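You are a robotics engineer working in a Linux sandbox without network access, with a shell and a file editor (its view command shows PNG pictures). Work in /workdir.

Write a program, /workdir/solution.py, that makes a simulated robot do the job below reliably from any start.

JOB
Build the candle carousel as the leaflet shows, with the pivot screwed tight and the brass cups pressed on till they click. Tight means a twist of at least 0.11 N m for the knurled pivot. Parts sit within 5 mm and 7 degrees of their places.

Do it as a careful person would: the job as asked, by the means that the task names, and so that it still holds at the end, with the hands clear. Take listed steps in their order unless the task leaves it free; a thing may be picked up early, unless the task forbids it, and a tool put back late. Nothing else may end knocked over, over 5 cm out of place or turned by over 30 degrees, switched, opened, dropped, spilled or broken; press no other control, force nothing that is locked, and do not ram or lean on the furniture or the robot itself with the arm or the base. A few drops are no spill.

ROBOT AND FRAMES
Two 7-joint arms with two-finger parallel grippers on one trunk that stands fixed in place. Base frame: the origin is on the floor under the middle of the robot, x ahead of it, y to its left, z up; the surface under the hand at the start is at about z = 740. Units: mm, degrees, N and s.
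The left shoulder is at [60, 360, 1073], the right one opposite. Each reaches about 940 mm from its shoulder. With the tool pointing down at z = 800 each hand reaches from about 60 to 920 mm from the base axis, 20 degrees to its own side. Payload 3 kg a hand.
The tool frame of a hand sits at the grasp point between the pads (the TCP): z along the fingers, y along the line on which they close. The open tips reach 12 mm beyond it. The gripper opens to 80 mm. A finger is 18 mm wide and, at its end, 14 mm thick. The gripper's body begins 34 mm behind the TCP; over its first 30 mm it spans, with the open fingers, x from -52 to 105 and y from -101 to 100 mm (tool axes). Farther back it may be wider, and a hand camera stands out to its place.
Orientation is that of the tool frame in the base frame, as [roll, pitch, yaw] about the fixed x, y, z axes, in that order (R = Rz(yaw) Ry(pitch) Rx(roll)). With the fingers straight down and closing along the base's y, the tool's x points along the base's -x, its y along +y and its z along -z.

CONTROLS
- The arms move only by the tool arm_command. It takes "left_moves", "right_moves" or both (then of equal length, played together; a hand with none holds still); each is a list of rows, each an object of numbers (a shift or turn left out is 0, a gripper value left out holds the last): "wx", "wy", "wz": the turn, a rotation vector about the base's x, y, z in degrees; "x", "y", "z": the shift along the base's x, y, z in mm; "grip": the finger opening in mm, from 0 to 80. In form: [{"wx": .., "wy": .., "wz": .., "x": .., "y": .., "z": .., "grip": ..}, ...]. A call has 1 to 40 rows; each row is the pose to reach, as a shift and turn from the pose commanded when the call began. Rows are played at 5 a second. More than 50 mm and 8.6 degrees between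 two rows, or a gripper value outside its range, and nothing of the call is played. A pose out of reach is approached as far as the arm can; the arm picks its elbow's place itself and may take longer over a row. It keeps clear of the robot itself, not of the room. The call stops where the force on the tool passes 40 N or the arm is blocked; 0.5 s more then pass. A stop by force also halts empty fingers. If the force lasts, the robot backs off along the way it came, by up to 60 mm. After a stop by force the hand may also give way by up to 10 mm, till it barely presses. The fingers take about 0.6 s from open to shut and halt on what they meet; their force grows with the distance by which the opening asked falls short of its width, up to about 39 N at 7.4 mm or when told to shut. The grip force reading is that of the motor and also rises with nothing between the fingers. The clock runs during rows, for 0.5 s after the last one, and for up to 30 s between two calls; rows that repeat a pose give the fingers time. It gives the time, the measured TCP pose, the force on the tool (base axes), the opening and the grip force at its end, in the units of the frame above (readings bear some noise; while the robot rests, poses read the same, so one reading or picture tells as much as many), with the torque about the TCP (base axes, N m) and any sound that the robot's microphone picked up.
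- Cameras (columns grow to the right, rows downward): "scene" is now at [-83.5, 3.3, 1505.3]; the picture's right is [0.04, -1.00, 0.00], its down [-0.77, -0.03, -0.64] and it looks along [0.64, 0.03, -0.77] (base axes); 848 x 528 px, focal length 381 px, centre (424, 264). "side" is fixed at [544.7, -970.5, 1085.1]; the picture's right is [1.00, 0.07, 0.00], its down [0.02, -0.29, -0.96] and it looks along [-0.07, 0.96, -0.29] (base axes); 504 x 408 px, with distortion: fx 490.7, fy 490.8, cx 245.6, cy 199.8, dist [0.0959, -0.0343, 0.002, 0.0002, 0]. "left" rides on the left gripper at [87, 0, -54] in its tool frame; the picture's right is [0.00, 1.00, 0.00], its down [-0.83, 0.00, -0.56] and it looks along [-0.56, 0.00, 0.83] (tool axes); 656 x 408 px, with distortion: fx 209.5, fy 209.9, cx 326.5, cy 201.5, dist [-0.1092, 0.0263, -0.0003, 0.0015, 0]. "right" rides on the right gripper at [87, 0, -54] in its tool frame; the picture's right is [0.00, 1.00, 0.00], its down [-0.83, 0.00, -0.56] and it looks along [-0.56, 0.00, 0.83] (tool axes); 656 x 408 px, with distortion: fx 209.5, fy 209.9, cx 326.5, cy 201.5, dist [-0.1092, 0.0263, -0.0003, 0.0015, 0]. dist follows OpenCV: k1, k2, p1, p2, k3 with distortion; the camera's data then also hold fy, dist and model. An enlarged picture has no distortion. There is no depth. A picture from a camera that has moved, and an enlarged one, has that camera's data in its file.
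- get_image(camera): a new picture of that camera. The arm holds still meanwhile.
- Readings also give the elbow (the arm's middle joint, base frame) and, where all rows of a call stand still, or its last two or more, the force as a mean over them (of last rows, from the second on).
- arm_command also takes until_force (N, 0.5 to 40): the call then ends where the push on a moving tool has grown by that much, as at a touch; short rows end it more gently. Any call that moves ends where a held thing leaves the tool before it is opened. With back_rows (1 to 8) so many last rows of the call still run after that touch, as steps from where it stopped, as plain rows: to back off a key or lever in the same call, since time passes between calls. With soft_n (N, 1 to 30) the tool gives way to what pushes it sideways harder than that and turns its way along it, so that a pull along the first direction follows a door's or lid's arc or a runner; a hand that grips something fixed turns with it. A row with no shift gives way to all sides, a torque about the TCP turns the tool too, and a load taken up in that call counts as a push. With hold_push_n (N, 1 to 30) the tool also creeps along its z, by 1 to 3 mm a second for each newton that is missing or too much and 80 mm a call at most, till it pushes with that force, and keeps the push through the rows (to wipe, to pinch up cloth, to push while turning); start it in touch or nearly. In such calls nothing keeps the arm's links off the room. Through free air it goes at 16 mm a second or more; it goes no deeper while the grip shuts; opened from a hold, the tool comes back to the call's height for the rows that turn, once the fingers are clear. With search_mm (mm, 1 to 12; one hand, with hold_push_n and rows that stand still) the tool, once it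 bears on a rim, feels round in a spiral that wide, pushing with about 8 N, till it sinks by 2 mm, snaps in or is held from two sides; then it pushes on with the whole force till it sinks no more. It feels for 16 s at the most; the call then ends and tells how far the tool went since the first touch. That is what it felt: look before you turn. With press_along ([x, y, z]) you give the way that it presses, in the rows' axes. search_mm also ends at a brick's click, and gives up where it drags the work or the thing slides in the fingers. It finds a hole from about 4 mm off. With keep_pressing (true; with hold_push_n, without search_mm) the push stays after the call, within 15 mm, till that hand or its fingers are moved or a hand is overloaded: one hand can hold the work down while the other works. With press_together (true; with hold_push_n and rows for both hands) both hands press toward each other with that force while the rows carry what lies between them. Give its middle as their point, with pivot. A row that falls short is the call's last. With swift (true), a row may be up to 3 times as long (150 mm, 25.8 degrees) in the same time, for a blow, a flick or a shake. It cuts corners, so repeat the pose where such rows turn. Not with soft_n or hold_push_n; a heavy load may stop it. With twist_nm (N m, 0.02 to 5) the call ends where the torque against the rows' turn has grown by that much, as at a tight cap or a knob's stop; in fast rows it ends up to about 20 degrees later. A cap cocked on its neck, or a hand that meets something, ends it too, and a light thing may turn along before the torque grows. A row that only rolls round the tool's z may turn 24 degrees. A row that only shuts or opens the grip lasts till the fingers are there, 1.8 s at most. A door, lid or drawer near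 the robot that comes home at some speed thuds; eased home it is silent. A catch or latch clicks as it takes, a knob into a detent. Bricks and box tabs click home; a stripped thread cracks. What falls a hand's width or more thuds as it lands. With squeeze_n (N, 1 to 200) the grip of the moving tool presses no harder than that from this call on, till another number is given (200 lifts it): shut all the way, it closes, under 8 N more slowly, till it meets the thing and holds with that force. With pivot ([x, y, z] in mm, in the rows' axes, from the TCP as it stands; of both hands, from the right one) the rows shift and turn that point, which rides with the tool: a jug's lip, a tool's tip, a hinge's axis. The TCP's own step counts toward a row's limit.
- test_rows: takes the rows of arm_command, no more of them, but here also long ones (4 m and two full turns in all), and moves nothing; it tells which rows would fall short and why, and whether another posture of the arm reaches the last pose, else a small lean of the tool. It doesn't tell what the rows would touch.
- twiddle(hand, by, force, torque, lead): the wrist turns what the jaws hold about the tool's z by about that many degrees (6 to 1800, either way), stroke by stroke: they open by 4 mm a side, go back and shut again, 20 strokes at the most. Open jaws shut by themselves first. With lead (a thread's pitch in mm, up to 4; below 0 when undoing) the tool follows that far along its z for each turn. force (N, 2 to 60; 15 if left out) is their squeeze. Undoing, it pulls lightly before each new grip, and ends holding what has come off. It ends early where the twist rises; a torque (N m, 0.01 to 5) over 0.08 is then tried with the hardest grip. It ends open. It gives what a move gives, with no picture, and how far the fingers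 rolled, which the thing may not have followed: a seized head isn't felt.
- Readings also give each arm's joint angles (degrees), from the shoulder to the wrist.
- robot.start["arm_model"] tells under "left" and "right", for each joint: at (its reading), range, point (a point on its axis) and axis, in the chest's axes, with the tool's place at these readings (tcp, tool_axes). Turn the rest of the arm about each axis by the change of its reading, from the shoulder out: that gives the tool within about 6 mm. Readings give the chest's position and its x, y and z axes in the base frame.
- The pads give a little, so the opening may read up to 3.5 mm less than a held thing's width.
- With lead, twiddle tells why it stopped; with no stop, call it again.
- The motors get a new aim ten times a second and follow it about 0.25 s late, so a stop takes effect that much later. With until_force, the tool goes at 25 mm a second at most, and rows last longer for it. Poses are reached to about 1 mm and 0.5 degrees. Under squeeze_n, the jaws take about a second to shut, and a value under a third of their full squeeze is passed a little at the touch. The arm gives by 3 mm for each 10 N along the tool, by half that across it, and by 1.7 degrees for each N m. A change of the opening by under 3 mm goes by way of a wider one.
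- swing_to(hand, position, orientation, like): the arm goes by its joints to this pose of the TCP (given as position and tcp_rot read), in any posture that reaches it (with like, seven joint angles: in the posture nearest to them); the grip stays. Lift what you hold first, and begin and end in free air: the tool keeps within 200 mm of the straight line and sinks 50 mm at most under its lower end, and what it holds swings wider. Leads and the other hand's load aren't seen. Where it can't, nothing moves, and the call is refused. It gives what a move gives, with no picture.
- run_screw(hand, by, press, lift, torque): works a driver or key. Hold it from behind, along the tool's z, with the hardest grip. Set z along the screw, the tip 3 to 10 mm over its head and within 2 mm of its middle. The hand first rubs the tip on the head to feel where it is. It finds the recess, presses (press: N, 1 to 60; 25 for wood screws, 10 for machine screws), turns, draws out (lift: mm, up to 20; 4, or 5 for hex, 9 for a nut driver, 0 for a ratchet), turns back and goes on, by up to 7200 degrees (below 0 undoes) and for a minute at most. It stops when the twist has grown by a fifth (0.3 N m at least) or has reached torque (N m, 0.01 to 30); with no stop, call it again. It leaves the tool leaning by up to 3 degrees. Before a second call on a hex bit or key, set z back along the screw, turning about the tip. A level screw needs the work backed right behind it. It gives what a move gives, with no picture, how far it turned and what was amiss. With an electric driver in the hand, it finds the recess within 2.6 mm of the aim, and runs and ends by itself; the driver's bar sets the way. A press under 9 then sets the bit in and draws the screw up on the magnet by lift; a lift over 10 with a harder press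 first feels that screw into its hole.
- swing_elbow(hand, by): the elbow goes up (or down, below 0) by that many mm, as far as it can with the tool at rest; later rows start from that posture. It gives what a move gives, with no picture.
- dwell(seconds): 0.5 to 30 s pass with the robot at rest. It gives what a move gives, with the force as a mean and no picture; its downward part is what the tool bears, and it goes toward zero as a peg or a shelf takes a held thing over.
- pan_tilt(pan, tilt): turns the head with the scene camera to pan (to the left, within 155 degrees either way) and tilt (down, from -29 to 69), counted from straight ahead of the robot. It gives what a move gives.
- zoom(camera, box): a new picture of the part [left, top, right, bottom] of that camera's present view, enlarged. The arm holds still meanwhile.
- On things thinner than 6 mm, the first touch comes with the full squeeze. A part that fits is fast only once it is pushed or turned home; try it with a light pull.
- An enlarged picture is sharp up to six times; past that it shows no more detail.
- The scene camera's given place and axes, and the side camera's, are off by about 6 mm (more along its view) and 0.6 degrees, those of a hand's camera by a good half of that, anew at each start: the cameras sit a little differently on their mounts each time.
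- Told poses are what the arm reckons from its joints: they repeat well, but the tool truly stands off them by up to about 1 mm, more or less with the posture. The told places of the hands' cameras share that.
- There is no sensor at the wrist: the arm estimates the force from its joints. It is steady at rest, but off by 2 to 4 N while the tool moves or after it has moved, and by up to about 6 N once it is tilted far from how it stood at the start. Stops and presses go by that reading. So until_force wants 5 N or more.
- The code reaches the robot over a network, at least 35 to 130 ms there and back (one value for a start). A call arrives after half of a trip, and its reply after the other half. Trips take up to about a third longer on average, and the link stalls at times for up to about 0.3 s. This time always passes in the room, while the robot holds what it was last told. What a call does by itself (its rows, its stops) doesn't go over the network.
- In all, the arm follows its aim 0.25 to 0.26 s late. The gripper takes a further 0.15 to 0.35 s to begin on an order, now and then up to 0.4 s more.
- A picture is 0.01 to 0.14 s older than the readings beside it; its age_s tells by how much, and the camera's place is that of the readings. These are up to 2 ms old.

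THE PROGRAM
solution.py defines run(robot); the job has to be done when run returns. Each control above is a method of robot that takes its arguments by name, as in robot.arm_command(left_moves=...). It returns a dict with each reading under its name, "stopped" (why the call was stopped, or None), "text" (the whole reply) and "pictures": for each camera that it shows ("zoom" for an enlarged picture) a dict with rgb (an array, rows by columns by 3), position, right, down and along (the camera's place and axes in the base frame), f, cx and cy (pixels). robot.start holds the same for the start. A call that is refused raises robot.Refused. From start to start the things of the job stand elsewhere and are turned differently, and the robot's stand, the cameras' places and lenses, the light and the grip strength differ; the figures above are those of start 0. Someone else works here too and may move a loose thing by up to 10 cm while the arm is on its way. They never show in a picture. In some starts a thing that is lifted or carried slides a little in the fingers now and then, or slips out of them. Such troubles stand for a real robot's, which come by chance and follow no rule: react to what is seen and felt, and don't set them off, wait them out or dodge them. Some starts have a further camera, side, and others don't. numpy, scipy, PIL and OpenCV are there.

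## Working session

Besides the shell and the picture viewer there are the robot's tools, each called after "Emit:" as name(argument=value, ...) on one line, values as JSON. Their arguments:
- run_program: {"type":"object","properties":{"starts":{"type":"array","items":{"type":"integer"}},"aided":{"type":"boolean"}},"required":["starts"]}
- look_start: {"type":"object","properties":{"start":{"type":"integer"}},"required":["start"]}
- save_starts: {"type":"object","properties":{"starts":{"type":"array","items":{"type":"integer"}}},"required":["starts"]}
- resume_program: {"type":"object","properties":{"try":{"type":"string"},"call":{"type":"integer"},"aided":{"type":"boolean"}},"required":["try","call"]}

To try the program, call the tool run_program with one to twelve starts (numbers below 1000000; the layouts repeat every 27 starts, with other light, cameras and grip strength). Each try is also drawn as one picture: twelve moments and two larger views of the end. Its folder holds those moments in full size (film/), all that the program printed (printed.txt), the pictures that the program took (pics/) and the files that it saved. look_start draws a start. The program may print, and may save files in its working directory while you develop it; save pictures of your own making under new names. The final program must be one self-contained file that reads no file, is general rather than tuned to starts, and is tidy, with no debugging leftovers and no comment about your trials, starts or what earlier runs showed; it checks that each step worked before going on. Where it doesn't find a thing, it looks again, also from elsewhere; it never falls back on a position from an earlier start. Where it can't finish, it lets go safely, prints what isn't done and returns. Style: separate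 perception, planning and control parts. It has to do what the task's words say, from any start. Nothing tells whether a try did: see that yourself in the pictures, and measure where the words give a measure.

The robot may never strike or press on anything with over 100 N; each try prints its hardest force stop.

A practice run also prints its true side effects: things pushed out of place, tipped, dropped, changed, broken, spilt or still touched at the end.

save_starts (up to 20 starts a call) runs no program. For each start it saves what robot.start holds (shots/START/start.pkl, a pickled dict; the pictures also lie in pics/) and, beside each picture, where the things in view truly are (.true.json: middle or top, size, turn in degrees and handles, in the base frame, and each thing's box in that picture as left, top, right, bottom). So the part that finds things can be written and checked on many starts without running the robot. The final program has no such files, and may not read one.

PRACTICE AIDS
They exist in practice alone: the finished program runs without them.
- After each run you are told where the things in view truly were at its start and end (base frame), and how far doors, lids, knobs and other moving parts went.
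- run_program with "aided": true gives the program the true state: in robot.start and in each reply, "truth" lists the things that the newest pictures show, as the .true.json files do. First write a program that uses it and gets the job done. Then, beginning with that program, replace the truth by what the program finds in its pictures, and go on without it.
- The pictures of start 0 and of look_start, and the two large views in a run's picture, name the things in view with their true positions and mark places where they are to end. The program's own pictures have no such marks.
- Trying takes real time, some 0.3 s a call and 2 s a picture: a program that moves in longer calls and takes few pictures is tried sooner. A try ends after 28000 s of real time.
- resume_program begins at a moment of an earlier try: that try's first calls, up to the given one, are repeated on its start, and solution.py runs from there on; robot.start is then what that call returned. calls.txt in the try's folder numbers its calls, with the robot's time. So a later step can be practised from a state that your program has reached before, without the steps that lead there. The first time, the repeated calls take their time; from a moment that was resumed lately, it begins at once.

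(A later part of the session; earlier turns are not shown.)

```bash
cd /workdir/dev/src; cat h_eyes.py ../dbg.py ../lg.sh
```

```text
# ======================================================================================
# Perception at work: which pictures to take, and what to learn from them
# ======================================================================================

class Eyes:
    """Keeps the scene up to date. It moves the head, but never an arm."""
    CELL = 250

    def __init__(self, rig):
        self.rig = rig
        self.scene = Scene(self.find_base())

    def find_base(self, others=()):
        """The base's pose from the scene camera, which looks to other sides if need be."""
        rig = self.rig
        for direction in (None, (0, 48), (25, 45), (-25, 45), (0, 62)):
            if direction:
                rig.turn_head(*direction)
            view = rig.look("scene", np.array(list(itertools.product((300, 1000), (-560, 560), [TABLE_LEVEL]))))
            base = Body(BASE, spot_base(view))
            rig.balances["scene"] = rig.balances["scene"] * colour_balance(view, base.pose[:3, 3])
            views = [rig.look("scene", base.centre + 1.2 * (base.points - base.centre))]
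            for reach in (14, 5):
                fit([base], views, reach, [doubt(12, (0.7, 0.7, 0.01))], others)
            if agreement(base, views, others)[0] > 0.5:
                match_turn(base, 90, views, others, 0)
                return base.pose
            rig.balances["scene"] = np.ones(3)
        raise Mishap("the base isn't to be seen")

    def calibrate_hand(self, arm):
        """Finds where a hand's camera truly sits, from its own fingers and the level base below them."""
        rig, side, base = self.rig, arm.side, self.scene.base
        wide = rig.look(side, base.centre + 1.4 * (base.points - base.centre))
        gains = colour_balance(wide, base.pose[:3, 3])
        rig.balances[side], wide.rgb = rig.balances[side] * gains, wide.rgb * gains
        close = [rig.look(side, moved(arm.pose, list(itertools.product((-20, 20), ys, (-36, 20)))))
                 for ys in ((-75, 75), (-75, -30), (30, 75))]
        told = wide.standpoint.pose
        hand = Body(Shape("fingers", hand_shape(arm.opening).solids[:1 - len(HAND_BODY)]),
                    told @ inverse(rig.mounts[side] @ rig.corrections[side]))
        standpoint, fixed = Standpoint(told, (5, 0.4)), doubt(0.01, 0.001)
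        for view in (wide, *close):
            view.standpoint, view.screens = standpoint, []
        tries = []
        for offset in [(0, 0, 0), *itertools.product((-3.5, 3.5), (-3.5, 3.5), (-6, 6))]:
            standpoint.pose = told @ shift(offset)
            fit([hand], close[:1], 5, [fixed])
            tries.append((agreement(hand, close[:1])[0], standpoint.pose))
        standpoint.pose, standpoint.slack = max(tries, key=lambda entry: entry[0])[1], (0.01, 0.001)
        base.pose = levelled(base.pose, TABLE_LEVEL + TRAY_HEIGHT + BASE_HEIGHT)
        for reach in (20, 6):
            fit([base], [wide], reach, [doubt((15, 15, 3), 0.01)], [hand])
        match_turn(base, 90, [wide], [hand])
        standpoint.slack = 3, 0.5
        fit([hand, base], [wide, *close], 1.5, [fixed, doubt((5, 5, 2), (0.01, 0.01, 2))])
        rig.corrections[side] = rig.corrections[side] @ inverse(told) @ standpoint.pose
        if min(agreement(hand, close)[0], agreement(base, [wide], [hand])[0]) < 0.5:
            raise Mishap(f"the {side} camera doesn't show the fingers and the base clearly")

    def calibrate_head(self):
        """Lays the scene out round the base as the hands saw it, and makes the scene camera agree."""
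        rig = self.rig
        self.scene.lay_out(self.scene.base.pose)
        base, tray = (Body(body.shape, body.pose) for body in (self.scene.base, self.scene.tray))
        views = [rig.look("scene", base.centre + 1.3 * (base.points - base.centre)), rig.look("scene", tray.points)]
        told = views[0].standpoint.pose
        views[0].standpoint = views[1].standpoint = standpoint = Standpoint(told, (8, 0.6))
        fit([base], views[:1], 25, [doubt(0.01, 0.001)])
        fit([base, tray], views, 5, [doubt(0.01, 0.001), doubt(0.5, 0.02)])
        rig.corrections["scene"] = rig.corrections["scene"] @ inverse(told) @ standpoint.pose

    def find_leaflet(self):
        scene = self.scene
        view = self.rig.look("scene", moved(scene.origin, list(itertools.product((100, 420), (-540, 540), (-27, 220)))))
        scene.leaflet.pose = spot_leaflet(view, scene.origin)
        fit([scene.leaflet], [view], 8, [doubt((8, 8, 0.1), (0.05, 0.05, 3))])

    def cells(self):
        """Points on the tray's level that stand for the whole working area, the nearest to the base first."""
        places = itertools.product((-115, 135), np.arange(-2, 3) * self.CELL, [-BASE_HEIGHT])
        return moved(self.scene.origin, sorted(places, key=norm))

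    def survey(self):
        """Takes stock with the scene camera: a close look at each known part and at each blob on the table.

        Returns the places of the blobs that are left unexplained.
        """
        scene = self.scene
        for part in list(scene.loose):
            self.inspect("scene", part.centre, 20)
        view = self.rig.look("scene", moved(scene.origin, list(itertools.product((-260, 300), (-650, 650), (-27, 60)))))
        finder = Finder(scene, view, scene.origin[:3, 3] - BASE_HEIGHT * Z, 700)
        for colour, blob in finder.blobs():
            self.inspect("scene", finder.place_of(blob), 60, 150 if colour == TURNTABLE.colour else 70)
        wanted = {kind.colour for kind in KINDS if scene.missing(kind) > 0}
        return [finder.place_of(blob) for colour, blob in finder.blobs() if colour in wanted]

    def inspect(self, camera, centre, radius, height=70):
        """Brings the loose parts within a radius of a point up to date."""
        centre = np.r_[centre[:2], self.scene.origin[2, 3] - BASE_HEIGHT]
        known = [part.points for part in self.scene.loose if norm((part.centre - centre)[:2]) < radius]
        view = self.rig.look(camera, np.vstack([centre + ring(radius + 50, 0), centre + ring(radius, height), *known]))
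        Finder(self.scene, view, centre, radius).run()

    def study(self, camera, part):
        """Measures a loose part closely. One that stands about straight is taken to stand flat."""
        views, others = [self.rig.look(camera, part.points)], self.scene.things()
        fit([part], views, 2, [doubt(3, 8)], others)
        if part.shape in (HUB, TURNTABLE):
            match_turn(part, part.shape.repeat, views, others)
            fit([part], views, 1, [doubt(2, 3)], others)
        if part.shape is not VANE and angle_between(part.pose[:3, 2], Z) < 5:
            flat = Body(part.shape, levelled(part.pose, part.pose[2, 3]))
            floating = self.scene.height(flat)
            flat.pose = shift(-floating * (abs(floating) < 2.5) * Z) @ flat.pose
            others.remove(part)
            fit([flat], views, 2, [doubt((3, 3, 0.5), (0.1, 0.1, 2))], others)
            if agreement(flat, views, others, 0.3)[0] > agreement(part, views, others, 0.3)[0] - 0.08:
                part.pose = flat.pose

    def measure_holders(self, arm, seat):
        """Measures the base and what turns on it, up to and with `seat`, from this arm's camera."""
        chain = [seat]
        while chain[0].holder:
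            chain.insert(0, chain[0].holder)
        things = self.scene.things() + ([Body(arm.load.shape, arm.pose @ arm.load.pose)] if arm.load else [])
        for link in chain:
            others = [thing for thing in things if thing not in (link, *link.fixtures())]
            if not link.holder:
                self.measure_base([self.rig.look(arm.side, link.assembly().points)], others)
            elif link.shape.repeat != ROUND:
                disc_only = moved(link.pose, link.shape.solids[0].points * (1.2, 1.2, 1.5))
                self.measure_seated(link, [self.rig.look(arm.side, disc_only)], others)

    def measure_base(self, views, others):
        """Measures the base where it was, else close by, else where the scene camera finds it."""
        base, before = self.scene.base.assembly(), self.scene.base.pose
        for reach in (3, 12, None):
            pose = before if reach else self.find_base([other for other in others if not isinstance(other, Seat)])
            base.pose = levelled(shift(pose[:3, 3] - before[:3, 3]) @ before, before[2, 3])
            fit([base], views, reach or 8, [doubt((8, 8, 1.5), (0.15, 0.15, 2))], others)
            if agreement(base, views, others)[0] > 0.55:
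                if agreement(Body(base.shape.off_axis(), base.pose), views, others)[0] < 0.5:
                    match_turn(base, 90, views, others, 8)
                    fit([base], views, 2, [doubt(1, (0.15, 0.15, 2))], others)
                self.scene.base.pose = base.pose
                return
        raise Mishap("the base isn't where it was")

    @staticmethod
    def measure_seated(seat, views, others):
        """Measures the turntable or the hub, which have a little play and may have turned."""
        seat.offset = seat.place @ turn(heading((inverse(seat.place) @ seat.offset)[:3, 0]) * Z)
        body = seat.assembly()
        fit([body], views, 2, [doubt((0.4, 0.4, 0.25), (0.3, 0.3, 0.01))], others)
        match_turn(body, 360 if seat.fixtures() else seat.shape.repeat, views, others, 8)
        fit([body], views, 1.5, [doubt((0.3, 0.3, 0.15), (0.2, 0.2, 2))], others)
        seat.pose = body.pose

    def measure_load(self, arm):
        """Measures how the part lies between the fingers; it may have slid or turned."""
        load, tool = arm.load, arm.pose
        kind, expected = load.shape, tool @ load.pose
        views = [self.rig.look(arm.side, moved(expected, kind.centre + 1.15 * (kind.points - kind.centre)))]

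        def tried(change, reach, mm, degrees):
            body = Body(kind, tool @ change @ load.pose)
            fit([body], views, reach, [doubt(mm, degrees, tool[:3, :3], moved(tool, PAD_MIDDLE * Z) - body.pose[:3, 3])])
            return agreement(body, views, (), 0.35)[0], body.pose
        stayed, pose = tried(np.eye(4), 1.5, (0.3, 0.15, 0.3), 0.4)
        best = tried(np.eye(4), 3, (3, 0.2, 3), (1, 6, 1))
        if max(stayed, best[0]) < 0.8:
            changes = [turn(pitch * Y, PAD_MIDDLE * Z) @ shift(z * Z) for pitch in (-30, -14, 0, 14, 30) for z in (0, 5)]
            changes += [shift(x * X) for x in (-6, 6)]
            changes += [load.pose @ turn(roll * X, VANE_AXIS) @ inverse(load.pose)
                        for roll in (-90, -45, 45, 90) if kind is VANE]
            best = max([best] + [tried(change, 5, (5, 0.3, 5), (2, 12, 2)) for change in changes],
                       key=lambda entry: entry[0])
        if best[0] > stayed + 0.08:
            pose = best[1]
        load.pose = inverse(tool) @ pose

    def confirm(self, camera, seat, proud=0.0):
        """Whether a part is seen to sit on a seat, or so many mm above it."""
        kind, place = seat.shape, seat.pose @ shift(proud * Z)
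        body, others = Body(kind, place), [other for other in self.scene.things() if other is not seat]
        views = [self.rig.look(camera, body.points)]
        fit([body], views, 3, [doubt(1, 3)], others)
        off, lean = norm(body.pose[:3, 3] - place[:3, 3]), angle_between(body.pose[:3, 2], place[:3, 2])
        return agreement(body, views, others)[0] > 0.45 and off < 3 and lean < 6


def levelled(pose, z):
    return shift((*pose[:2, 3], z)) @ turn(heading(pose[:3, 0]) * Z)
"""development wrapper: logs to log.txt, saves views"""
import os; os.environ['OPENBLAS_NUM_THREADS']='1'
import sys,time,pickle,traceback,shutil
import sol
from sol import *
cv2.setNumThreads(1)
np.set_printoptions(precision=1,suppress=True,linewidth=200)
from PIL import Image
G={}
def log(*a):
    with open('log.txt','a') as f: print(f"{G['rig'].reading['time']:.0f}s #{G['n']} c{time.process_time():.0f}",*a,file=f)
def rpy(T): return Rotation.from_matrix(T[:3,:3]).as_euler('xyz',degrees=True)
def ps(T): return f"{T[:3,3]} t{angle_between(T[:3,2],Z):.1f} y{heading(T[:3,0]):.1f}"
def tp(T): l,y=lean_and_yaw(T); return f"{T[:3,3].round()} lean{norm(l):.0f} yaw{y:.0f}"
def overlay(view,bodies,others=()):
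    im=np.clip(view.rgb,0,255).astype(np.uint8)
    for b in bodies:
        if not view.contains(view.pixels(b.points)).any(): continue
        e=expected_edges(b,view,view.hiding(b,[*bodies,*others]))
        if len(e.points)<2: continue
        lim=max(1,.5*view.scale(b.centre)); measure_edges(e,view,2.5*lim)
        for p,o,w in zip(e.pixels,e.offsets,e.weights):
            q=np.round(p).astype(int); cv2.rectangle(im,tuple(map(int,q)),tuple(map(int,q+[1,0])),(0,255,0) if abs(o)<lim and w>.18 else (0,0,255),-1)
    return im
def wrapm(cls,name,after=None,before=None):
    f=getattr(cls,name); static=isinstance(cls.__dict__[name],staticmethod)
    def g(*a,**k):
        m=before(*a,**k) if before else None
        r=f(*a,**k)
        if after: after(r,m,*a,**k)
        return r
    setattr(cls,name,staticmethod(g) if static else g)
def truth(name): return [(t['centre'],t['yaw'],t['tilt']) for t in G['rig'].reading.get('truth',[]) if t['name'].endswith({'cactus':'figure'}.get(name,name))]
def near(b):
    t=truth(b.shape.name); return min(t,key=lambda t:norm(t[0]-b.centre)) if t else ''
def snap(tag):
    b=G['b']; rig=b.rig; robot,rig.robot=rig.robot,None; L=rig.lenses; rig.lenses={k:{**v,'rgb':np.zeros(v['rgb'].shape[:2]+(0,))} for k,v in L.items()}
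    class P(pickle.Pickler):
        def persistent_id(s,o): return o.name.upper() if isinstance(o,Shape) and getattr(sol,o.name.upper(),None) is o else None 
    os.makedirs('snap',exist_ok=True)
    with open(f"snap/{G['n']}_{tag}.pkl",'wb') as f: P(f).dump(b)
    rig.robot=robot; rig.lenses=L
def unsnap(f):
    class U(pickle.Unpickler):
        def persistent_load(s,p): return getattr(sol,p)
    return U(open(f,'rb')).load()
def install():
    def call(r,m,rig,name,**a):
        if name=='test_rows': return
        G['n']+=1
        if name in('zoom','get_image'): return
        ex=[l for l in r['text'].split('\n') if l.startswith(('heard','stopped')) or 'reach' in l]
        h='left' if 'left_moves' in a else 'right'; arm=rig.arms[h]
        if ex: log('  !!',h,ex,arm.pose[:3,3],arm.joints,arm.opening)
        G['trace'].append(f"{arm.pose[2,3]-G['z0']:.1f}/{r[h+'_ft_force'][2]:.0f}"+('*' if ex else ''))
    wrapm(Rig,'call',call)
    def look(r,m,rig,name,p): r.n=G['n']; G['view']=r
    wrapm(Rig,'look',look)
    def mv(r,m,pl,parts,seats,**k): log('plan',parts[0].shape.name,len(parts),r and f"{r.arm.side} cost {r.cost:.1f} pick {tp(r.pick.pose)} {r.pick.cost:.1f} put {tp(r.put.pose)} {r.put.cost:.1f} {'' if isinstance(r.put.body,Seat) else 'ASIDE'}")
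    wrapm(Planner,'next_move',mv)
    wrapm(Eyes,'study',lambda r,m,e,c,p:log(' study',p.shape.name,p.centre,rpy(p.pose),f"{agreement(p,[G['view']],e.scene.things())[0]:.2f} moved",np.array(gap(m,p.pose)),near(p)),lambda e,c,p:(snap('study'),p.pose)[1])
    def insp(r,m,e,c,*a):
        new=[f'+{p.shape.name}{p.centre.round()}t{angle_between(p.pose[:3,2],Z):.0f}' for p in e.scene.loose if p not in m]+[f'-{p.shape.name}{p.centre.round()}' for p in m if p not in e.scene.loose]
        if new: log(' inspect',c,*new)
    wrapm(Eyes,'inspect',insp,lambda e,*a:(setattr(e,'args',a),snap('inspect'),list(e.scene.loose))[2])
    wrapm(Eyes,'survey',lambda r,m,e:log('survey missing',{k.name:e.scene.missing(k) for k in KINDS if e.scene.missing(k)}))
    def ml(r,m,e,arm):
        d=arm.load.pose@inverse(m); log(' load',arm.load.shape.name,f"w{arm.opening} {agreement(Body(arm.load.shape,arm.pose@arm.load.pose),[G['view']],(),.35)[0]:.2f} d",arm.load.pose[:3,3]-m[:3,3],turn_of(d))
    wrapm(Eyes,'measure_load',ml,lambda e,arm:(snap('load'),arm.load.pose)[1])
    def mh(r,m,e,arm,seat):
        s=seat if getattr(seat.shape,'repeat',0) in(60,120) else e.scene.base
        o=e.scene.things()+([Body(arm.load.shape,arm.pose@arm.load.pose)] if arm.load else [])
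        log(' holder',s.shape.name,ps(s.pose),'%.2f/%.0f'%agreement(s.assembly(),[G['view']],[x for x in o if x is not s and x not in s.fixtures()]),s.offset[:3,3] if s.holder else '','Tz',G['rig'].reading[arm.side+'_torque'][2])
    wrapm(Eyes,'measure_holders',mh,lambda e,arm,seat:(setattr(e,'args',(arm,seat)),snap('holders')))
    wrapm(Eyes,'confirm',lambda r,m,e,c,seat,*a:log(' confirm',seat.shape.name,r,seat.centre,near(seat)),lambda e,*a:(setattr(e,'args',a),snap('confirm')))
    wrapm(Eyes,'calibrate_hand',lambda r,m,e,arm:log('cal',arm.side,e.rig.corrections[arm.side][:3,3],turn_of(e.rig.corrections[arm.side]),ps(e.scene.base.pose),100*e.rig.balances[arm.side]))
    wrapm(Eyes,'find_leaflet',lambda r,m,e:log('leaflet',ps(inverse(e.scene.origin)@e.scene.leaflet.pose),'%.2f'%agreement(e.scene.leaflet,[G['view']])[0],'head',e.rig.corrections['scene'][:3,3],turn_of(e.rig.corrections['scene'])),lambda e:snap('leaflet'))
    wrapm(Builder,'lower',lambda r,m,*a:log(' lower',*G['trace'],r),lambda arm,goal,*a:G.update(trace=[],z0=goal[2,3]))
    wrapm(Builder,'travel',lambda r,m,b,arm,goal,*a,**k:max(gap(arm.pose,goal))>2 and k.get('rest',1) and log(' travel off',np.array(gap(arm.pose,goal)),arm.joints))
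    for n in('move_part','run_pivot_down','tighten_pivot'): wrapm(Builder,n,None,lambda *a:snap('step'))
    def pr(*a):
        log('>>',*a)
        if 'in place' not in a[0]: print(f"{G['rig'].reading['time']:.0f}",str(a[0])[:150])
    sol.print=pr
    init=Builder.__init__
    def binit(b,robot):
        if G.get('resume'):
            o=unsnap(G['resume']); b.__dict__.update(o.__dict__); b.rig.robot=robot; b.prepare=lambda:None
            b.rig.reading.update({k:v for k,v in robot.start.items() if k in b.rig.reading}); G['n']=int(os.path.basename(G['resume']).split('_')[0])
            del b.prepare; Builder.prepare=lambda b:None
            if G.get('down'): Builder.run_pivot_down=lambda b:None
            if b.tight: Builder.run_pivot_down=Builder.tighten_pivot=lambda b:None
        else: init(b,robot)
        G.update(b=b,rig=b.rig)
    Builder.__init__=binit
def mosaic(b,k):
    """one sharp picture of the whole table from the scene camera, for offline tests"""
    rig=b.rig; L=rig.lenses['scene']; v=View(L,Standpoint(told_pose(L))); snap('mosaic')
    px=v.pixels(moved(b.scene.origin,list(itertools.product((-270,300),(-600,600),(-27,80))))); lo=np.clip(px.min(0),0,v.size); hi=np.clip(px.max(0),0,v.size)
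    big=cv2.resize(L['rgb'],None,fx=6,fy=6,interpolation=cv2.INTER_CUBIC); K=lambda p,s=1:np.array([[p['f']*s,0,p['cx']*s-.5],[0,p['f']*s,p['cy']*s-.5],[0,0,1]])
    for x in np.arange(lo[0],hi[0]-10,150):
        for y in np.arange(lo[1],hi[1]-5,92):
            x,y=min(x,v.size[0]-154),min(y,v.size[1]-96)
            p=rig.robot.zoom(camera='scene',box=[x,y,x+154,y+96])['pictures']['zoom']
            H=K(L,6)@told_pose(L)[:3,:3].T@told_pose(p)[:3,:3]@np.linalg.inv(K(p))
            cv2.warpPerspective(p['rgb'],H,big.shape[1::-1],big,cv2.INTER_CUBIC,cv2.BORDER_TRANSPARENT)
    cv2.imwrite('mosaic.png',big); pickle.dump(rig.robot.start.get('truth'),open('truth.pkl','wb'))
def go(robot,only_prepare=False,resume=None,until=None,down=True):
    G.update(down=down,n=0,trace=[],z0=0,resume=resume); install(); t=time.time()
    if only_prepare: Builder.build=Builder.prepare; Builder.undone=lambda b:[]; Builder.search=mosaic
    if until:
        fill=Builder.fill
        def f(b,kind):
            if kind.name==until: raise Mishap('until')
            fill(b,kind)
        Builder.fill=f
    try: sol.run(robot)
    except Exception: print(traceback.format_exc()[-200:]); log(traceback.format_exc()[-600:])
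    snap('end'); print(f'real {time.time()-t:.0f} cpu {time.process_time():.0f}')
# lg.sh run [grep -v pattern]
for d in /workdir/runs/$1*; do echo "== $d"; sed -E 's/ c[0-9]+ / /; s/  */ /g; s/\[ /[/g; s/\. / /g; s/ ?\.?\]/]/g' $d/log.txt | grep -vE "${2:-inspect scene}" | cut -c1-190; done
```

```bash
cd /workdir/dev; bash lg.sh 020_start3 "inspect scene|holder base| load " | awk '{ if ($1+0>=330) print }' | cut -c1-220
```

```text
333s #233 !! right ['heard: snap'] [433.7 159.7 786.3] [45 54.2 16.8 77.9 -24.4 76.4 -4.7] 45.2
334s #234 lower 6.3/0 3.1/-1 1.3/1 0.4/3* 0.4/0 True
337s #238 confirm cup True [433.4 159.1 775.5] 
337s #238 >> a cup is in place
337s #238 plan tealight 4 right cost 1.8 pick [438 -257 772] lean13 yaw15 0.7 put [434 160 799] lean12 yaw75 0.8 
343s #241 study tealight [437.5 -258.2 756.4] [0 -0 136.8] 0.99 moved [1 2.6] ([437.0, -259.0, 757.0], -44.0, 0)
343s #241 plan tealight 1 right cost 1.3 pick [438 -258 770] lean0 yaw15 0.2 put [530 24 799] lean0 yaw60 1.1 
365s #259 lower 7.9/1 5.8/1 3.4/1 1.3/0 0.8/4 0.9/2 False
368s #263 confirm tealight True [530.6 23.6 785.9] ([530.0, 22.0, 786.0], 1.0, 0)
368s #263 >> a tealight is in place
368s #263 plan tealight 3 right cost 2.2 pick [744 -230 762] lean12 yaw-15 0.8 put [415 43 800] lean12 yaw75 1.1 
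374s #264 !! right ['stopped in row 20 (right hand): the force on the tool passed its limit at 40 N (the readings are from after the stop); the commanded pose is now the measured one'] [755.
374s #264 >> trying again: the right arm stopped: stopped in row 20 (right hand): the force on the tool passed its limit at 40 N (the readings are from after the stop); the commanded pose is
374s #264 plan tealight 3 left cost 2.2 pick [292 -146 771] lean2 yaw-75 1.2 put [550 139 799] lean0 yaw-30 0.9 
384s #267 inspect left -cactus[264 -202 766]
384s #268 study tealight [293.6 -148.7 756.6] [-0 0 -177.1] 0.93 moved [1.3 2.4] ([292.0, -148.0, 757.0], 31.0, 0)
384s #268 plan tealight 1 left cost 1.5 pick [294 -149 770] lean0 yaw-60 0.6 put [550 139 799] lean0 yaw-15 0.9 
409s #287 lower 8.4/2 6.3/2 3.6/2 1.1/2 -0.0/4 -0.1/8 -0.0/3 False
412s #291 confirm tealight True [549.6 137.6 785.9] ([549.0, 137.0, 786.0], 106.0, 0)
412s #291 >> a tealight is in place
412s #291 plan tealight 2 right cost 2.2 pick [743 -230 762] lean12 yaw90 0.8 put [415 40 800] lean12 yaw60 1.2 
421s #295 study tealight [741.2 -228.3 748.3] [0.3 0.1 167.3] 0.98 moved [0.6 2.7] ([741.0, -231.0, 748.0], 94.0, 0)
421s #295 plan tealight 1 right cost 1.4 pick [741 -229 762] lean12 yaw90 0.0 put [415 40 800] lean12 yaw105 1.2 
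447s #314 lower 8.0/1 5.4/1 3.1/0 1.2/1 0.2/4 0.1/9 0.2/4 False
450s #318 confirm tealight True [414 44 786.4] ([414.0, 41.0, 786.0], 109.0, 0)
450s #318 >> a tealight is in place
450s #318 plan tealight 1 left cost 2.9 pick [278 -253 769] lean29 yaw-150 2.0 put [433 160 800] lean0 yaw-30 1.0 
461s #320 !! left ['left hand out of reach, approached as far as the arm can: row 25 (row 25: the arm would meet the other arm; short by 5.0 mm and 1.0 degrees)'] [254.5 -248.5 819.7] [43.7 
461s #320 >> trying again: the left arm stopped: out of reach
461s #320 plan tealight 1 left cost 2.9 pick [278 -253 769] lean29 yaw180 1.9 put [433 160 800] lean0 yaw-45 1.0 
462s #321 !! left ['left hand out of reach, approached as far as the arm can: row 3 (row 3: the arm would meet the other arm; short by 1.0 mm and 7.0 degrees)'] [255 -247.8 820] [43.8 42.3 3
462s #321 >> trying again: the left arm stopped: out of reach
462s #321 plan tealight 1 left cost 2.9 pick [278 -253 769] lean29 yaw150 2.0 put [433 160 800] lean0 yaw-45 1.0 
463s #322 !! left ['left hand out of reach, approached as far as the arm can: row 3 (row 3: the arm would meet the other arm; short by 1.0 mm and 7.0 degrees)'] [254.9 -247.8 819.9] [43.8 42
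463s #322 >> trying again: the left arm stopped: out of reach
463s #322 plan tealight 1 left cost 3.0 pick [278 -253 769] lean29 yaw-30 2.0 put [433 160 800] lean0 yaw-45 1.0 
466s #323 !! left ['left hand out of reach, approached as far as the arm can: row 4 (row 4: the arm would meet the other arm; short by 0.0 mm and 3.0 degrees)'] [255.3 -248.1 819.7] [33.3 49
466s #323 >> trying again: the left arm stopped: out of reach
466s #323 plan tealight 1 left cost 2.8 pick [278 -252 769] lean23 yaw-137 1.5 put [433 160 800] lean12 yaw-120 1.1 
468s #325 inspect left +cactus[264 -205 765]t1
468s #326 study tealight [285 -256.2 755.6] [27.6 4.3 -98.2] 0.96 moved [1.2 2.5] ([283.0, -255.0, 755.0], 159.0, 28)
468s #326 plan tealight 1 left cost 3.4 pick [279 -256 768] lean24 yaw-123 2.1 put [433 160 800] lean12 yaw-120 1.1 
493s #345 lower 7.3/2 5.5/1 2.7/1 1.1/3 0.8/7 0.6/10 0.9/5 False
496s #349 confirm tealight True [435.1 155.7 786.1] ([433.0, 157.0, 786.0], 162.0, 0)
496s #349 >> a tealight is in place
496s #349 plan turntable 1 left cost 1.8 pick [532 292 893] lean0 yaw-80 1.0 put [484 88 926] lean0 yaw-89 0.7 
500s #352 study turntable [534.6 290 822.8] [0.1 -0 0.2] 0.86 moved [1.5 0.1] ([533.0, 290.0, 823.0], -90.0, 0)
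500s #352 plan turntable 1 left cost 1.1 pick [535 290 892] lean0 yaw-80 0.3 put [484 88 926] lean0 yaw-89 0.8 
531s #378 lower 62.7/0 60.6/1 57.4/1 50.5/-0 43.8/0 36.6/1 29.8/0 22.6/-0 15.7/1 8.7/1 0.6/1 -0.4/4 -0.5/7 -0.4/4 False
534s #382 confirm turntable True [483.7 88.6 857.3] ([482.0, 90.0, 857.0], -100.0, 0)
534s #382 >> a turntable is in place
534s #382 plan cactus 3 right cost 2.3 pick [662 -211 780] lean33 yaw75 0.9 put [520 83 825] lean33 yaw165 1.2 
547s #386 study cactus [660.2 -209.2 767.5] [-0 0 -94.8] 0.87 moved [0.3 0.4] ([660.0, -211.0, 766.0], -127.0, 0)
547s #386 plan cactus 1 right cost 1.4 pick [660 -211 782] lean33 yaw90 0.2 put [520 83 825] lean33 yaw165 1.0 
561s #395 holder turntable [480.1 92.7 784] t0.0 y-10.1 0.95/265 [0.1 0.4 16] Tz 0.03
564s #399 holder turntable [479.9 92.6 784.1] t0.0 y-10.2 0.97/231 [0 0.4 15.9] Tz -0.01
574s #407 lower 9.2/-1 6.6/-1 4.1/-1 0.7/-0 -0.5/2 -0.6/4 -0.5/0 False
577s #411 holder turntable [479.6 92.5 783.8] t0.0 y-10.0 0.88/289 [-0.3 -0 16.1] Tz 0.06
577s #412 confirm cactus True [514.1 86.4 810.6] ([515.0, 83.0, 809.0], -52.0, 0)
577s #412 >> a cactus is in place
588s #413 !! right ['right hand out of reach, approached as far as the arm can: row 18 (row 18: joint 2, 7 at its end (1 is at the shoulder); short by 17.0 mm and 6.0 degrees)'] [491.1 -232.
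588s #413 >> trying again: the right arm stopped: out of reach
588s #413 plan cactus 2 right cost 2.7 pick [574 -336 789] lean33 yaw180 0.8 put [456 64 825] lean33 yaw60 1.7 
597s #416 study cactus [568.3 -333.9 776.1] [0 -0 -131.2] 0.92 moved [0.3 3.2] ([570.0, -337.0, 775.0], 7.0, 0)
597s #416 plan cactus 1 right cost 1.9 pick [570 -334 791] lean33 yaw165 0.1 put [456 64 825] lean33 yaw60 1.6 
612s #422 !! right ['right hand out of reach, approached as far as the arm can: row 21 (row 21: joint 2, 7 at its end (1 is at the shoulder); short by 10.0 mm and 7.0 degrees)'] [562.6 -169.
612s #422 >> trying again: the right arm stopped: out of reach
618s #427 holder turntable [478.4 90.2 784] t0.1 y-10.5 0.97/289 [-0.5 0 15.8] Tz 0.2
624s #431 holder turntable [478.4 90.2 784] t0.0 y-11.0 0.95/244 [-0.5 0.1 15.8] Tz 0.28
635s #439 lower 9.3/0 6.8/1 4.1/1 0.9/1 -0.8/1 -0.8/3 -0.8/1 False
639s #443 holder turntable [479 89.8 784.1] t0.0 y-10.5 0.99/266 [0.1 -0.3 15.9] Tz 0.21
639s #444 confirm cactus True [467.3 122.8 810.9] ([470.0, 121.0, 809.0], 102.0, 0)
639s #444 >> a cactus is in place
639s #444 plan cactus 1 right cost 2.9 pick [266 -203 780] lean34 yaw-135 1.0 put [455 62 826] lean33 yaw45 1.7 
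649s #446 inspect right -cactus[264 -205 765]
649s #447 >> trying again: no cactus is to be seen
653s #448 !! right ['right hand out of reach, approached as far as the arm can: row 12 (row 12: joint 2, 7 at its end (1 is at the shoulder); short by 16.0 mm and 5.0 degrees)'] [349 -264.1 
653s #448 >> trying again: the right arm stopped: out of reach
654s #449 !! right ['right hand out of reach, approached as far as the arm can: row 3 (row 3: joint 2, 7 at its end (1 is at the shoulder); short by 23.0 mm and 7.0 degrees)'] [349.7 -263.8 
654s #449 >> trying again: the right arm stopped: out of reach
656s #450 !! right ['right hand out of reach, approached as far as the arm can: row 3 (row 3: joint 2, 7 at its end (1 is at the shoulder); short by 23.0 mm and 7.0 degrees)'] [349.4 -262.7 
656s #450 >> trying again: the right arm stopped: out of reach
657s #451 !! right ['right hand out of reach, approached as far as the arm can: row 3 (row 3: joint 2, 7 at its end (1 is at the shoulder); short by 23.0 mm and 7.0 degrees)'] [348.8 -262.7 
657s #451 >> trying again: the right arm stopped: out of reach
658s #452 !! right ['right hand out of reach, approached as far as the arm can: row 3 (row 3: joint 2, 7 at its end (1 is at the shoulder); short by 23.0 mm and 7.0 degrees)'] [348.9 -262.8 
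658s #452 >> trying again: the right arm stopped: out of reach
659s #453 !! right ['right hand out of reach, approached as far as the arm can: row 3 (row 3: joint 2, 7 at its end (1 is at the shoulder); short by 23.0 mm and 7.0 degrees)'] [348.9 -262.9 
659s #453 >> trying again: the right arm stopped: out of reach
660s #454 !! right ['right hand out of reach, approached as far as the arm can: row 3 (row 3: joint 2, 7 at its end (1 is at the shoulder); short by 22.0 mm and 7.0 degrees)'] [348.1 -262.3 
660s #454 >> giving up: the right arm stopped: out of reach
662s #455 !! right ['right hand out of reach, approached as far as the arm can: row 3 (row 3: joint 2, 7 at its end (1 is at the shoulder); short by 22.0 mm and 7.0 degrees)'] [347.9 -262.1 
662s #455 >> trying again: the right arm stopped: out of reach
663s #456 !! right ['right hand out of reach, approached as far as the arm can: row 3 (row 3: joint 2, 7 at its end (1 is at the shoulder); short by 22.0 mm and 7.0 degrees)'] [347.8 -261.7 
663s #456 >> not done: 1 x hub, 1 x cactus, 6 x vane
```

View /workdir/runs/020_start0/film.png

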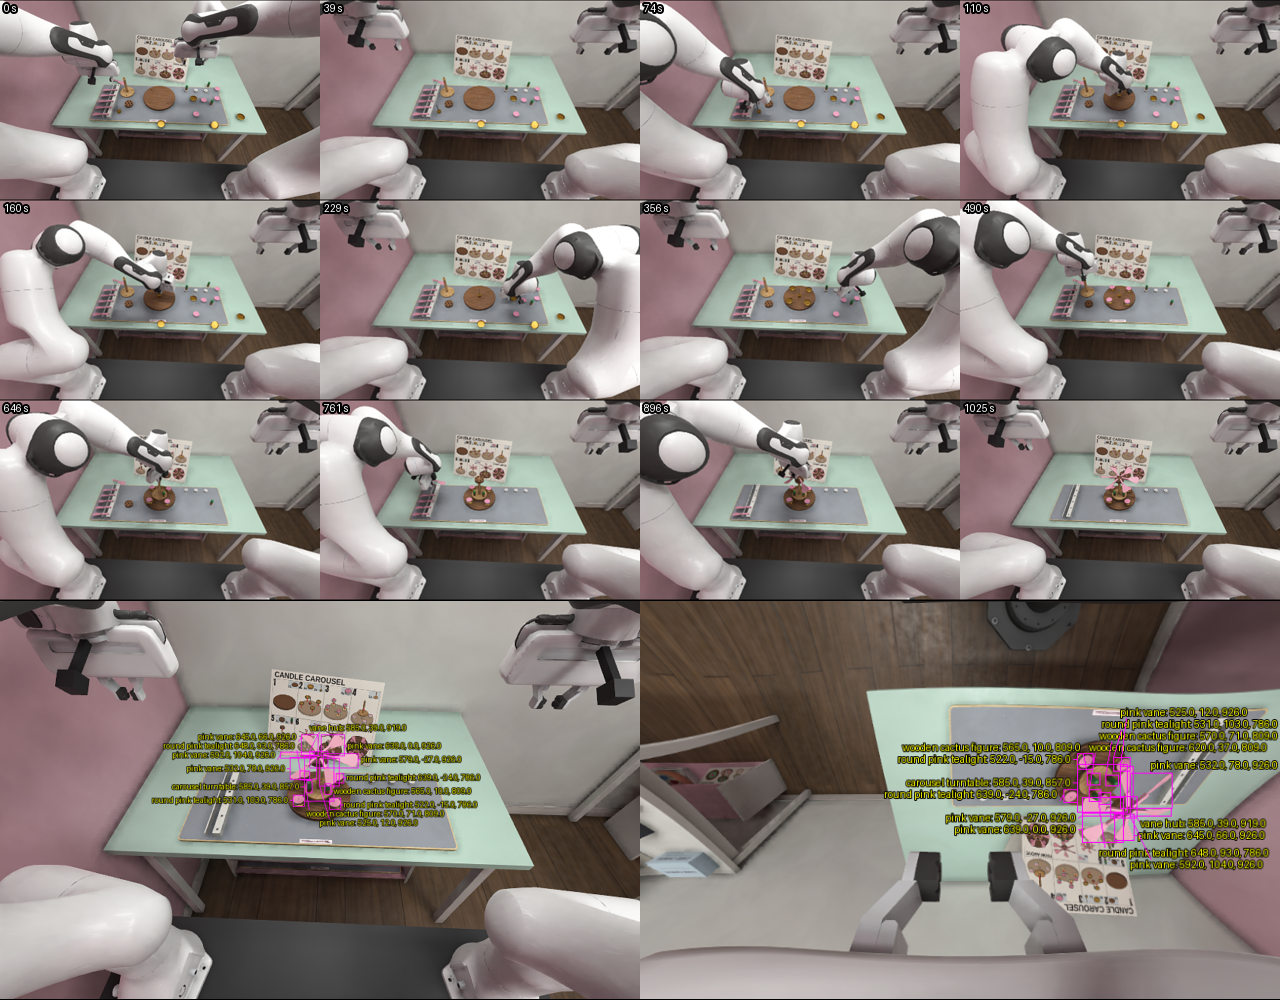

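```bash
cd /workdir/dev; grep '!!' ../runs/020_start3/log.txt | grep -v snap | cut -c1-330 | head -12; cat src/e_kin.py; head -12 ../runs/020_start3/log.txt | cut -c1-250; sed -n '262,266p' ../runs/020_start3/calls.txt | cut -c1-300
```

```text
374s #264 c65   !! right ['stopped in row 20 (right hand): the force on the tool passed its limit at 40 N (the readings are from after the stop); the commanded pose is now the measured one'] [ 755.6 -233.4  971.8] [ 8.6 41.4  0.7 70.2  4.3 79.  23. ] 48.8
461s #320 c71   !! left ['left hand out of reach, approached as far as the arm can: row 25 (row 25: the arm would meet the other arm; short by 5.0 mm and 1.0 degrees)'] [ 254.5 -248.5  819.7] [ 43.7  42.4  36.7 107.3 -73.1  52.2 -22.6] 48.8
462s #321 c71   !! left ['left hand out of reach, approached as far as the arm can: row 3 (row 3: the arm would meet the other arm; short by 1.0 mm and 7.0 degrees)'] [ 255.  -247.8  820. ] [ 43.8  42.3  36.6 107.5 -73.5  52.2 -23.4] 48.8
463s #322 c71   !! left ['left hand out of reach, approached as far as the arm can: row 3 (row 3: the arm would meet the other arm; short by 1.0 mm and 7.0 degrees)'] [ 254.9 -247.8  819.9] [ 43.8  42.3  36.6 107.5 -73.5  52.2 -23.3] 48.8
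466s #323 c72   !! left ['left hand out of reach, approached as far as the arm can: row 4 (row 4: the arm would meet the other arm; short by 0.0 mm and 3.0 degrees)'] [ 255.3 -248.1  819.7] [ 33.3  49.7  50.1 106.9 -82.6  61.1  -9.8] 48.8
588s #413 c89   !! right ['right hand out of reach, approached as far as the arm can: row 18 (row 18: joint 2, 7 at its end (1 is at the shoulder); short by 17.0 mm and 6.0 degrees)'] [ 491.1 -232.8 1109. ] [ -51.6   98.6  126.1  116.   -64.2  127.2 -208.7] 23.8
612s #422 c97   !! right ['right hand out of reach, approached as far as the arm can: row 21 (row 21: joint 2, 7 at its end (1 is at the shoulder); short by 10.0 mm and 7.0 degrees)'] [ 562.6 -169.1  986.5] [ -55.6   98.7  105.6  114.6  -69.6   98.5 -208.8] 14.9
653s #448 c111   !! right ['right hand out of reach, approached as far as the arm can: row 12 (row 12: joint 2, 7 at its end (1 is at the shoulder); short by 16.0 mm and 5.0 degrees)'] [ 349.  -264.1 1043.8] [ -66.1   98.6  121.9  143.8  -56.7  128.6 -208.8] 27.7
654s #449 c111   !! right ['right hand out of reach, approached as far as the arm can: row 3 (row 3: joint 2, 7 at its end (1 is at the shoulder); short by 23.0 mm and 7.0 degrees)'] [ 349.7 -263.8 1045.4] [ -65.9   98.3  122.   143.5  -56.5  128.7 -208.6] 27.7
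656s #450 c111   !! right ['right hand out of reach, approached as far as the arm can: row 3 (row 3: joint 2, 7 at its end (1 is at the shoulder); short by 23.0 mm and 7.0 degrees)'] [ 349.4 -262.7 1047.3] [ -65.5   98.1  122.3  143.3  -56.3  128.8 -208.9] 27.7
657s #451 c111   !! right ['right hand out of reach, approached as far as the arm can: row 3 (row 3: joint 2, 7 at its end (1 is at the shoulder); short by 23.0 mm and 7.0 degrees)'] [ 348.8 -262.7 1048.7] [ -65.5   98.   122.5  143.2  -56.   128.8 -208.8] 27.7
658s #452 c111   !! right ['right hand out of reach, approached as far as the arm can: row 3 (row 3: joint 2, 7 at its end (1 is at the shoulder); short by 23.0 mm and 7.0 degrees)'] [ 348.9 -262.8 1050.8] [ -64.8   98.6  123.   142.9  -56.   129.6 -208.8] 27.7
# ======================================================================================
# Planning: kinematics
# ======================================================================================

def lean_and_yaw(poses):
    """Splits tool poses into a lean (a level rotation vector) after a yaw from the pose DOWN."""
    x, z = poses[..., :3, 0], poses[..., :3, 2]
    axis = np.cross(-Z, z)
    sine = norm(axis, axis=-1, keepdims=True)
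    upright = x[..., :2] + z[..., :2] * x[..., 2:] / np.maximum(1 - z[..., 2:], 1e-6)
    return (axis / np.maximum(sine, 1e-9) * np.degrees(np.arctan2(sine, -z[..., 2:])),
            np.degrees(np.arctan2(-upright[..., 1], -upright[..., 0])))


class Kinematics:
    """One arm's joints, from the model that the robot gives at the start. Works on many poses at once."""
    STRETCHED = 42.0   # the elbow's bend below which the arm is too near its full stretch

    def __init__(self, model, chest):
        self.home = np.array(model["at"])
        self.low, self.high = np.array(model["range"], float).T
        self.low[3] = self.STRETCHED
        self.points = moved(chest, model["point"])
        self.axes = np.array([unit(chest[:3, :3] @ axis) for axis in model["axis"]])
        self.tool = chest @ frame(np.array(model["tool_axes"]).T, model["tcp"])
        self.skews = np.array([np.cross(np.eye(3), axis) for axis in self.axes])
        self.shoulder = self.points[0]

    def forward(self, joints):
        """The tool's poses, and a point and the direction of each joint's axis."""
        a = np.radians(joints - self.home)[..., None, None]
        links = np.tile(np.eye(4), (len(joints), 7, 1, 1))
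        links[..., :3, :3] += np.sin(a) * self.skews + (1 - np.cos(a)) * (self.skews @ self.skews)
        links[..., :3, 3] = self.points - (links[..., :3, :3] @ self.points[..., None])[..., 0]
        for i in range(1, 7):
            links[:, i] = links[:, i - 1] @ links[:, i]
        points = (links[..., :3, :3] @ self.points[..., None])[..., 0] + links[..., :3, 3]
        return links[:, 6] @ self.tool, points, (links[..., :3, :3] @ self.axes[..., None])[..., 0]

    def inverse(self, poses):
        """Joint angles with the elbow up, and the strain of each posture (inf: out of reach)."""
        poses = np.asarray(poses)
        reach = poses[:, :3, 3] - self.shoulder
        bearing = np.degrees(np.arctan2(reach[:, 1], reach[:, 0]))
        joints = np.tile([0.0, 20, 0, 110, 0, 45, 0], (len(poses), 1))
        joints[:, 0], joints[:, 6] = -bearing, lean_and_yaw(poses)[1] - bearing
        ease = np.array([1, 1, 0.3, 1, 1, 1, 1])
        for _ in range(16):
            tool, points, axes = self.forward(joints)
            twist = np.cross(tool[:, :3, :3], poses[:, :3, :3], axis=1).sum(2) / 2
            error = np.c_[poses[:, :3, 3] - tool[:, :3, 3], 4 * np.degrees(twist)]
            slope = np.concatenate([np.radians(np.cross(axes, tool[:, None, :3, 3] - points)), 4 * axes], 2) * ease[:, None]
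            change = ease * (slope @ np.linalg.solve(slope.transpose(0, 2, 1) @ slope + 0.02 * np.eye(6), error[..., None]))[..., 0]
            joints += change / np.maximum(abs(change).max(1, keepdims=True) / 25, 1)
            joints[:, 3] = np.maximum(joints[:, 3], self.STRETCHED - 6)
        middle = (self.low + self.high) / 2
        joints = middle + wrap(joints - middle)
        spare = np.minimum(joints - self.low, self.high - joints)
        strain = (np.clip(1 - spare / 28, 0, 1) ** 2).sum(1) * 1.5 + (joints[:, 4] / 110) ** 4
        return joints, np.where((norm(error, axis=1) < 1) & (spare.min(1) > 4), strain, np.inf)

    def spine(self, joints):
        """Points along the arm's middle, from the shoulder to the wrist."""
        tool, points, _ = self.forward(joints)
        corners = points[:, 0], points[:, 2], points[:, 3], points[:, 4], points[:, 6] - 107 * tool[:, :3, 2]
        return np.concatenate([np.linspace(a, b, count, False, axis=1) for a, b, count in
                               zip(corners, corners[1:], (3, 1, 4, 1))] + [corners[-1][:, None]], 1)
11s #11 c2 cal left [ 0.  -0.5 -2.2] [ 0.4 -0.2 -0.1] [484.   90.3 767.3] t0.0 y0.6 [101.5 100.   96. ]
21s #17 c3 cal right [-1.9  3.   5.8] [-0.2 -0.   0.2] [483.4  91.8 767.3] t0.0 y0.2 [104.7 100.   97.7]
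26s #21 c5 leaflet [157.5 -46.  -27. ] t0.0 y-1.2 0.65 head [ 0.3 -4.9  8.4] [ 0.2 -0.3  0.2]
26s #23 c7  inspect scene +turntable[532. 292. 823.]t0
26s #24 c8  inspect scene +hub[417. 291. 758.]t0
26s #28 c13  inspect scene +pivot[261.  26. 779.]t5
26s #29 c14  inspect scene +cup[ 307. -360.  749.]t3
26s #30 c16  inspect scene +cup[ 473. -386.  749.]t0
26s #31 c18  inspect scene +cup[ 429. -175.  757.]t1
26s #32 c19  inspect scene +cup[ 503. -184.  758.]t1
26s #33 c24  inspect scene +cactus[ 264. -202.  766.]t1 +tealight[ 284. -253.  757.]t29
26s #34 c24  inspect scene +cactus[ 573. -336.  774.]t0
262 368.3 s zoom
263 368.5 s zoom
264 373.8 s arm_command
265 377.9 s arm_command
266 383.8 s arm_command
```

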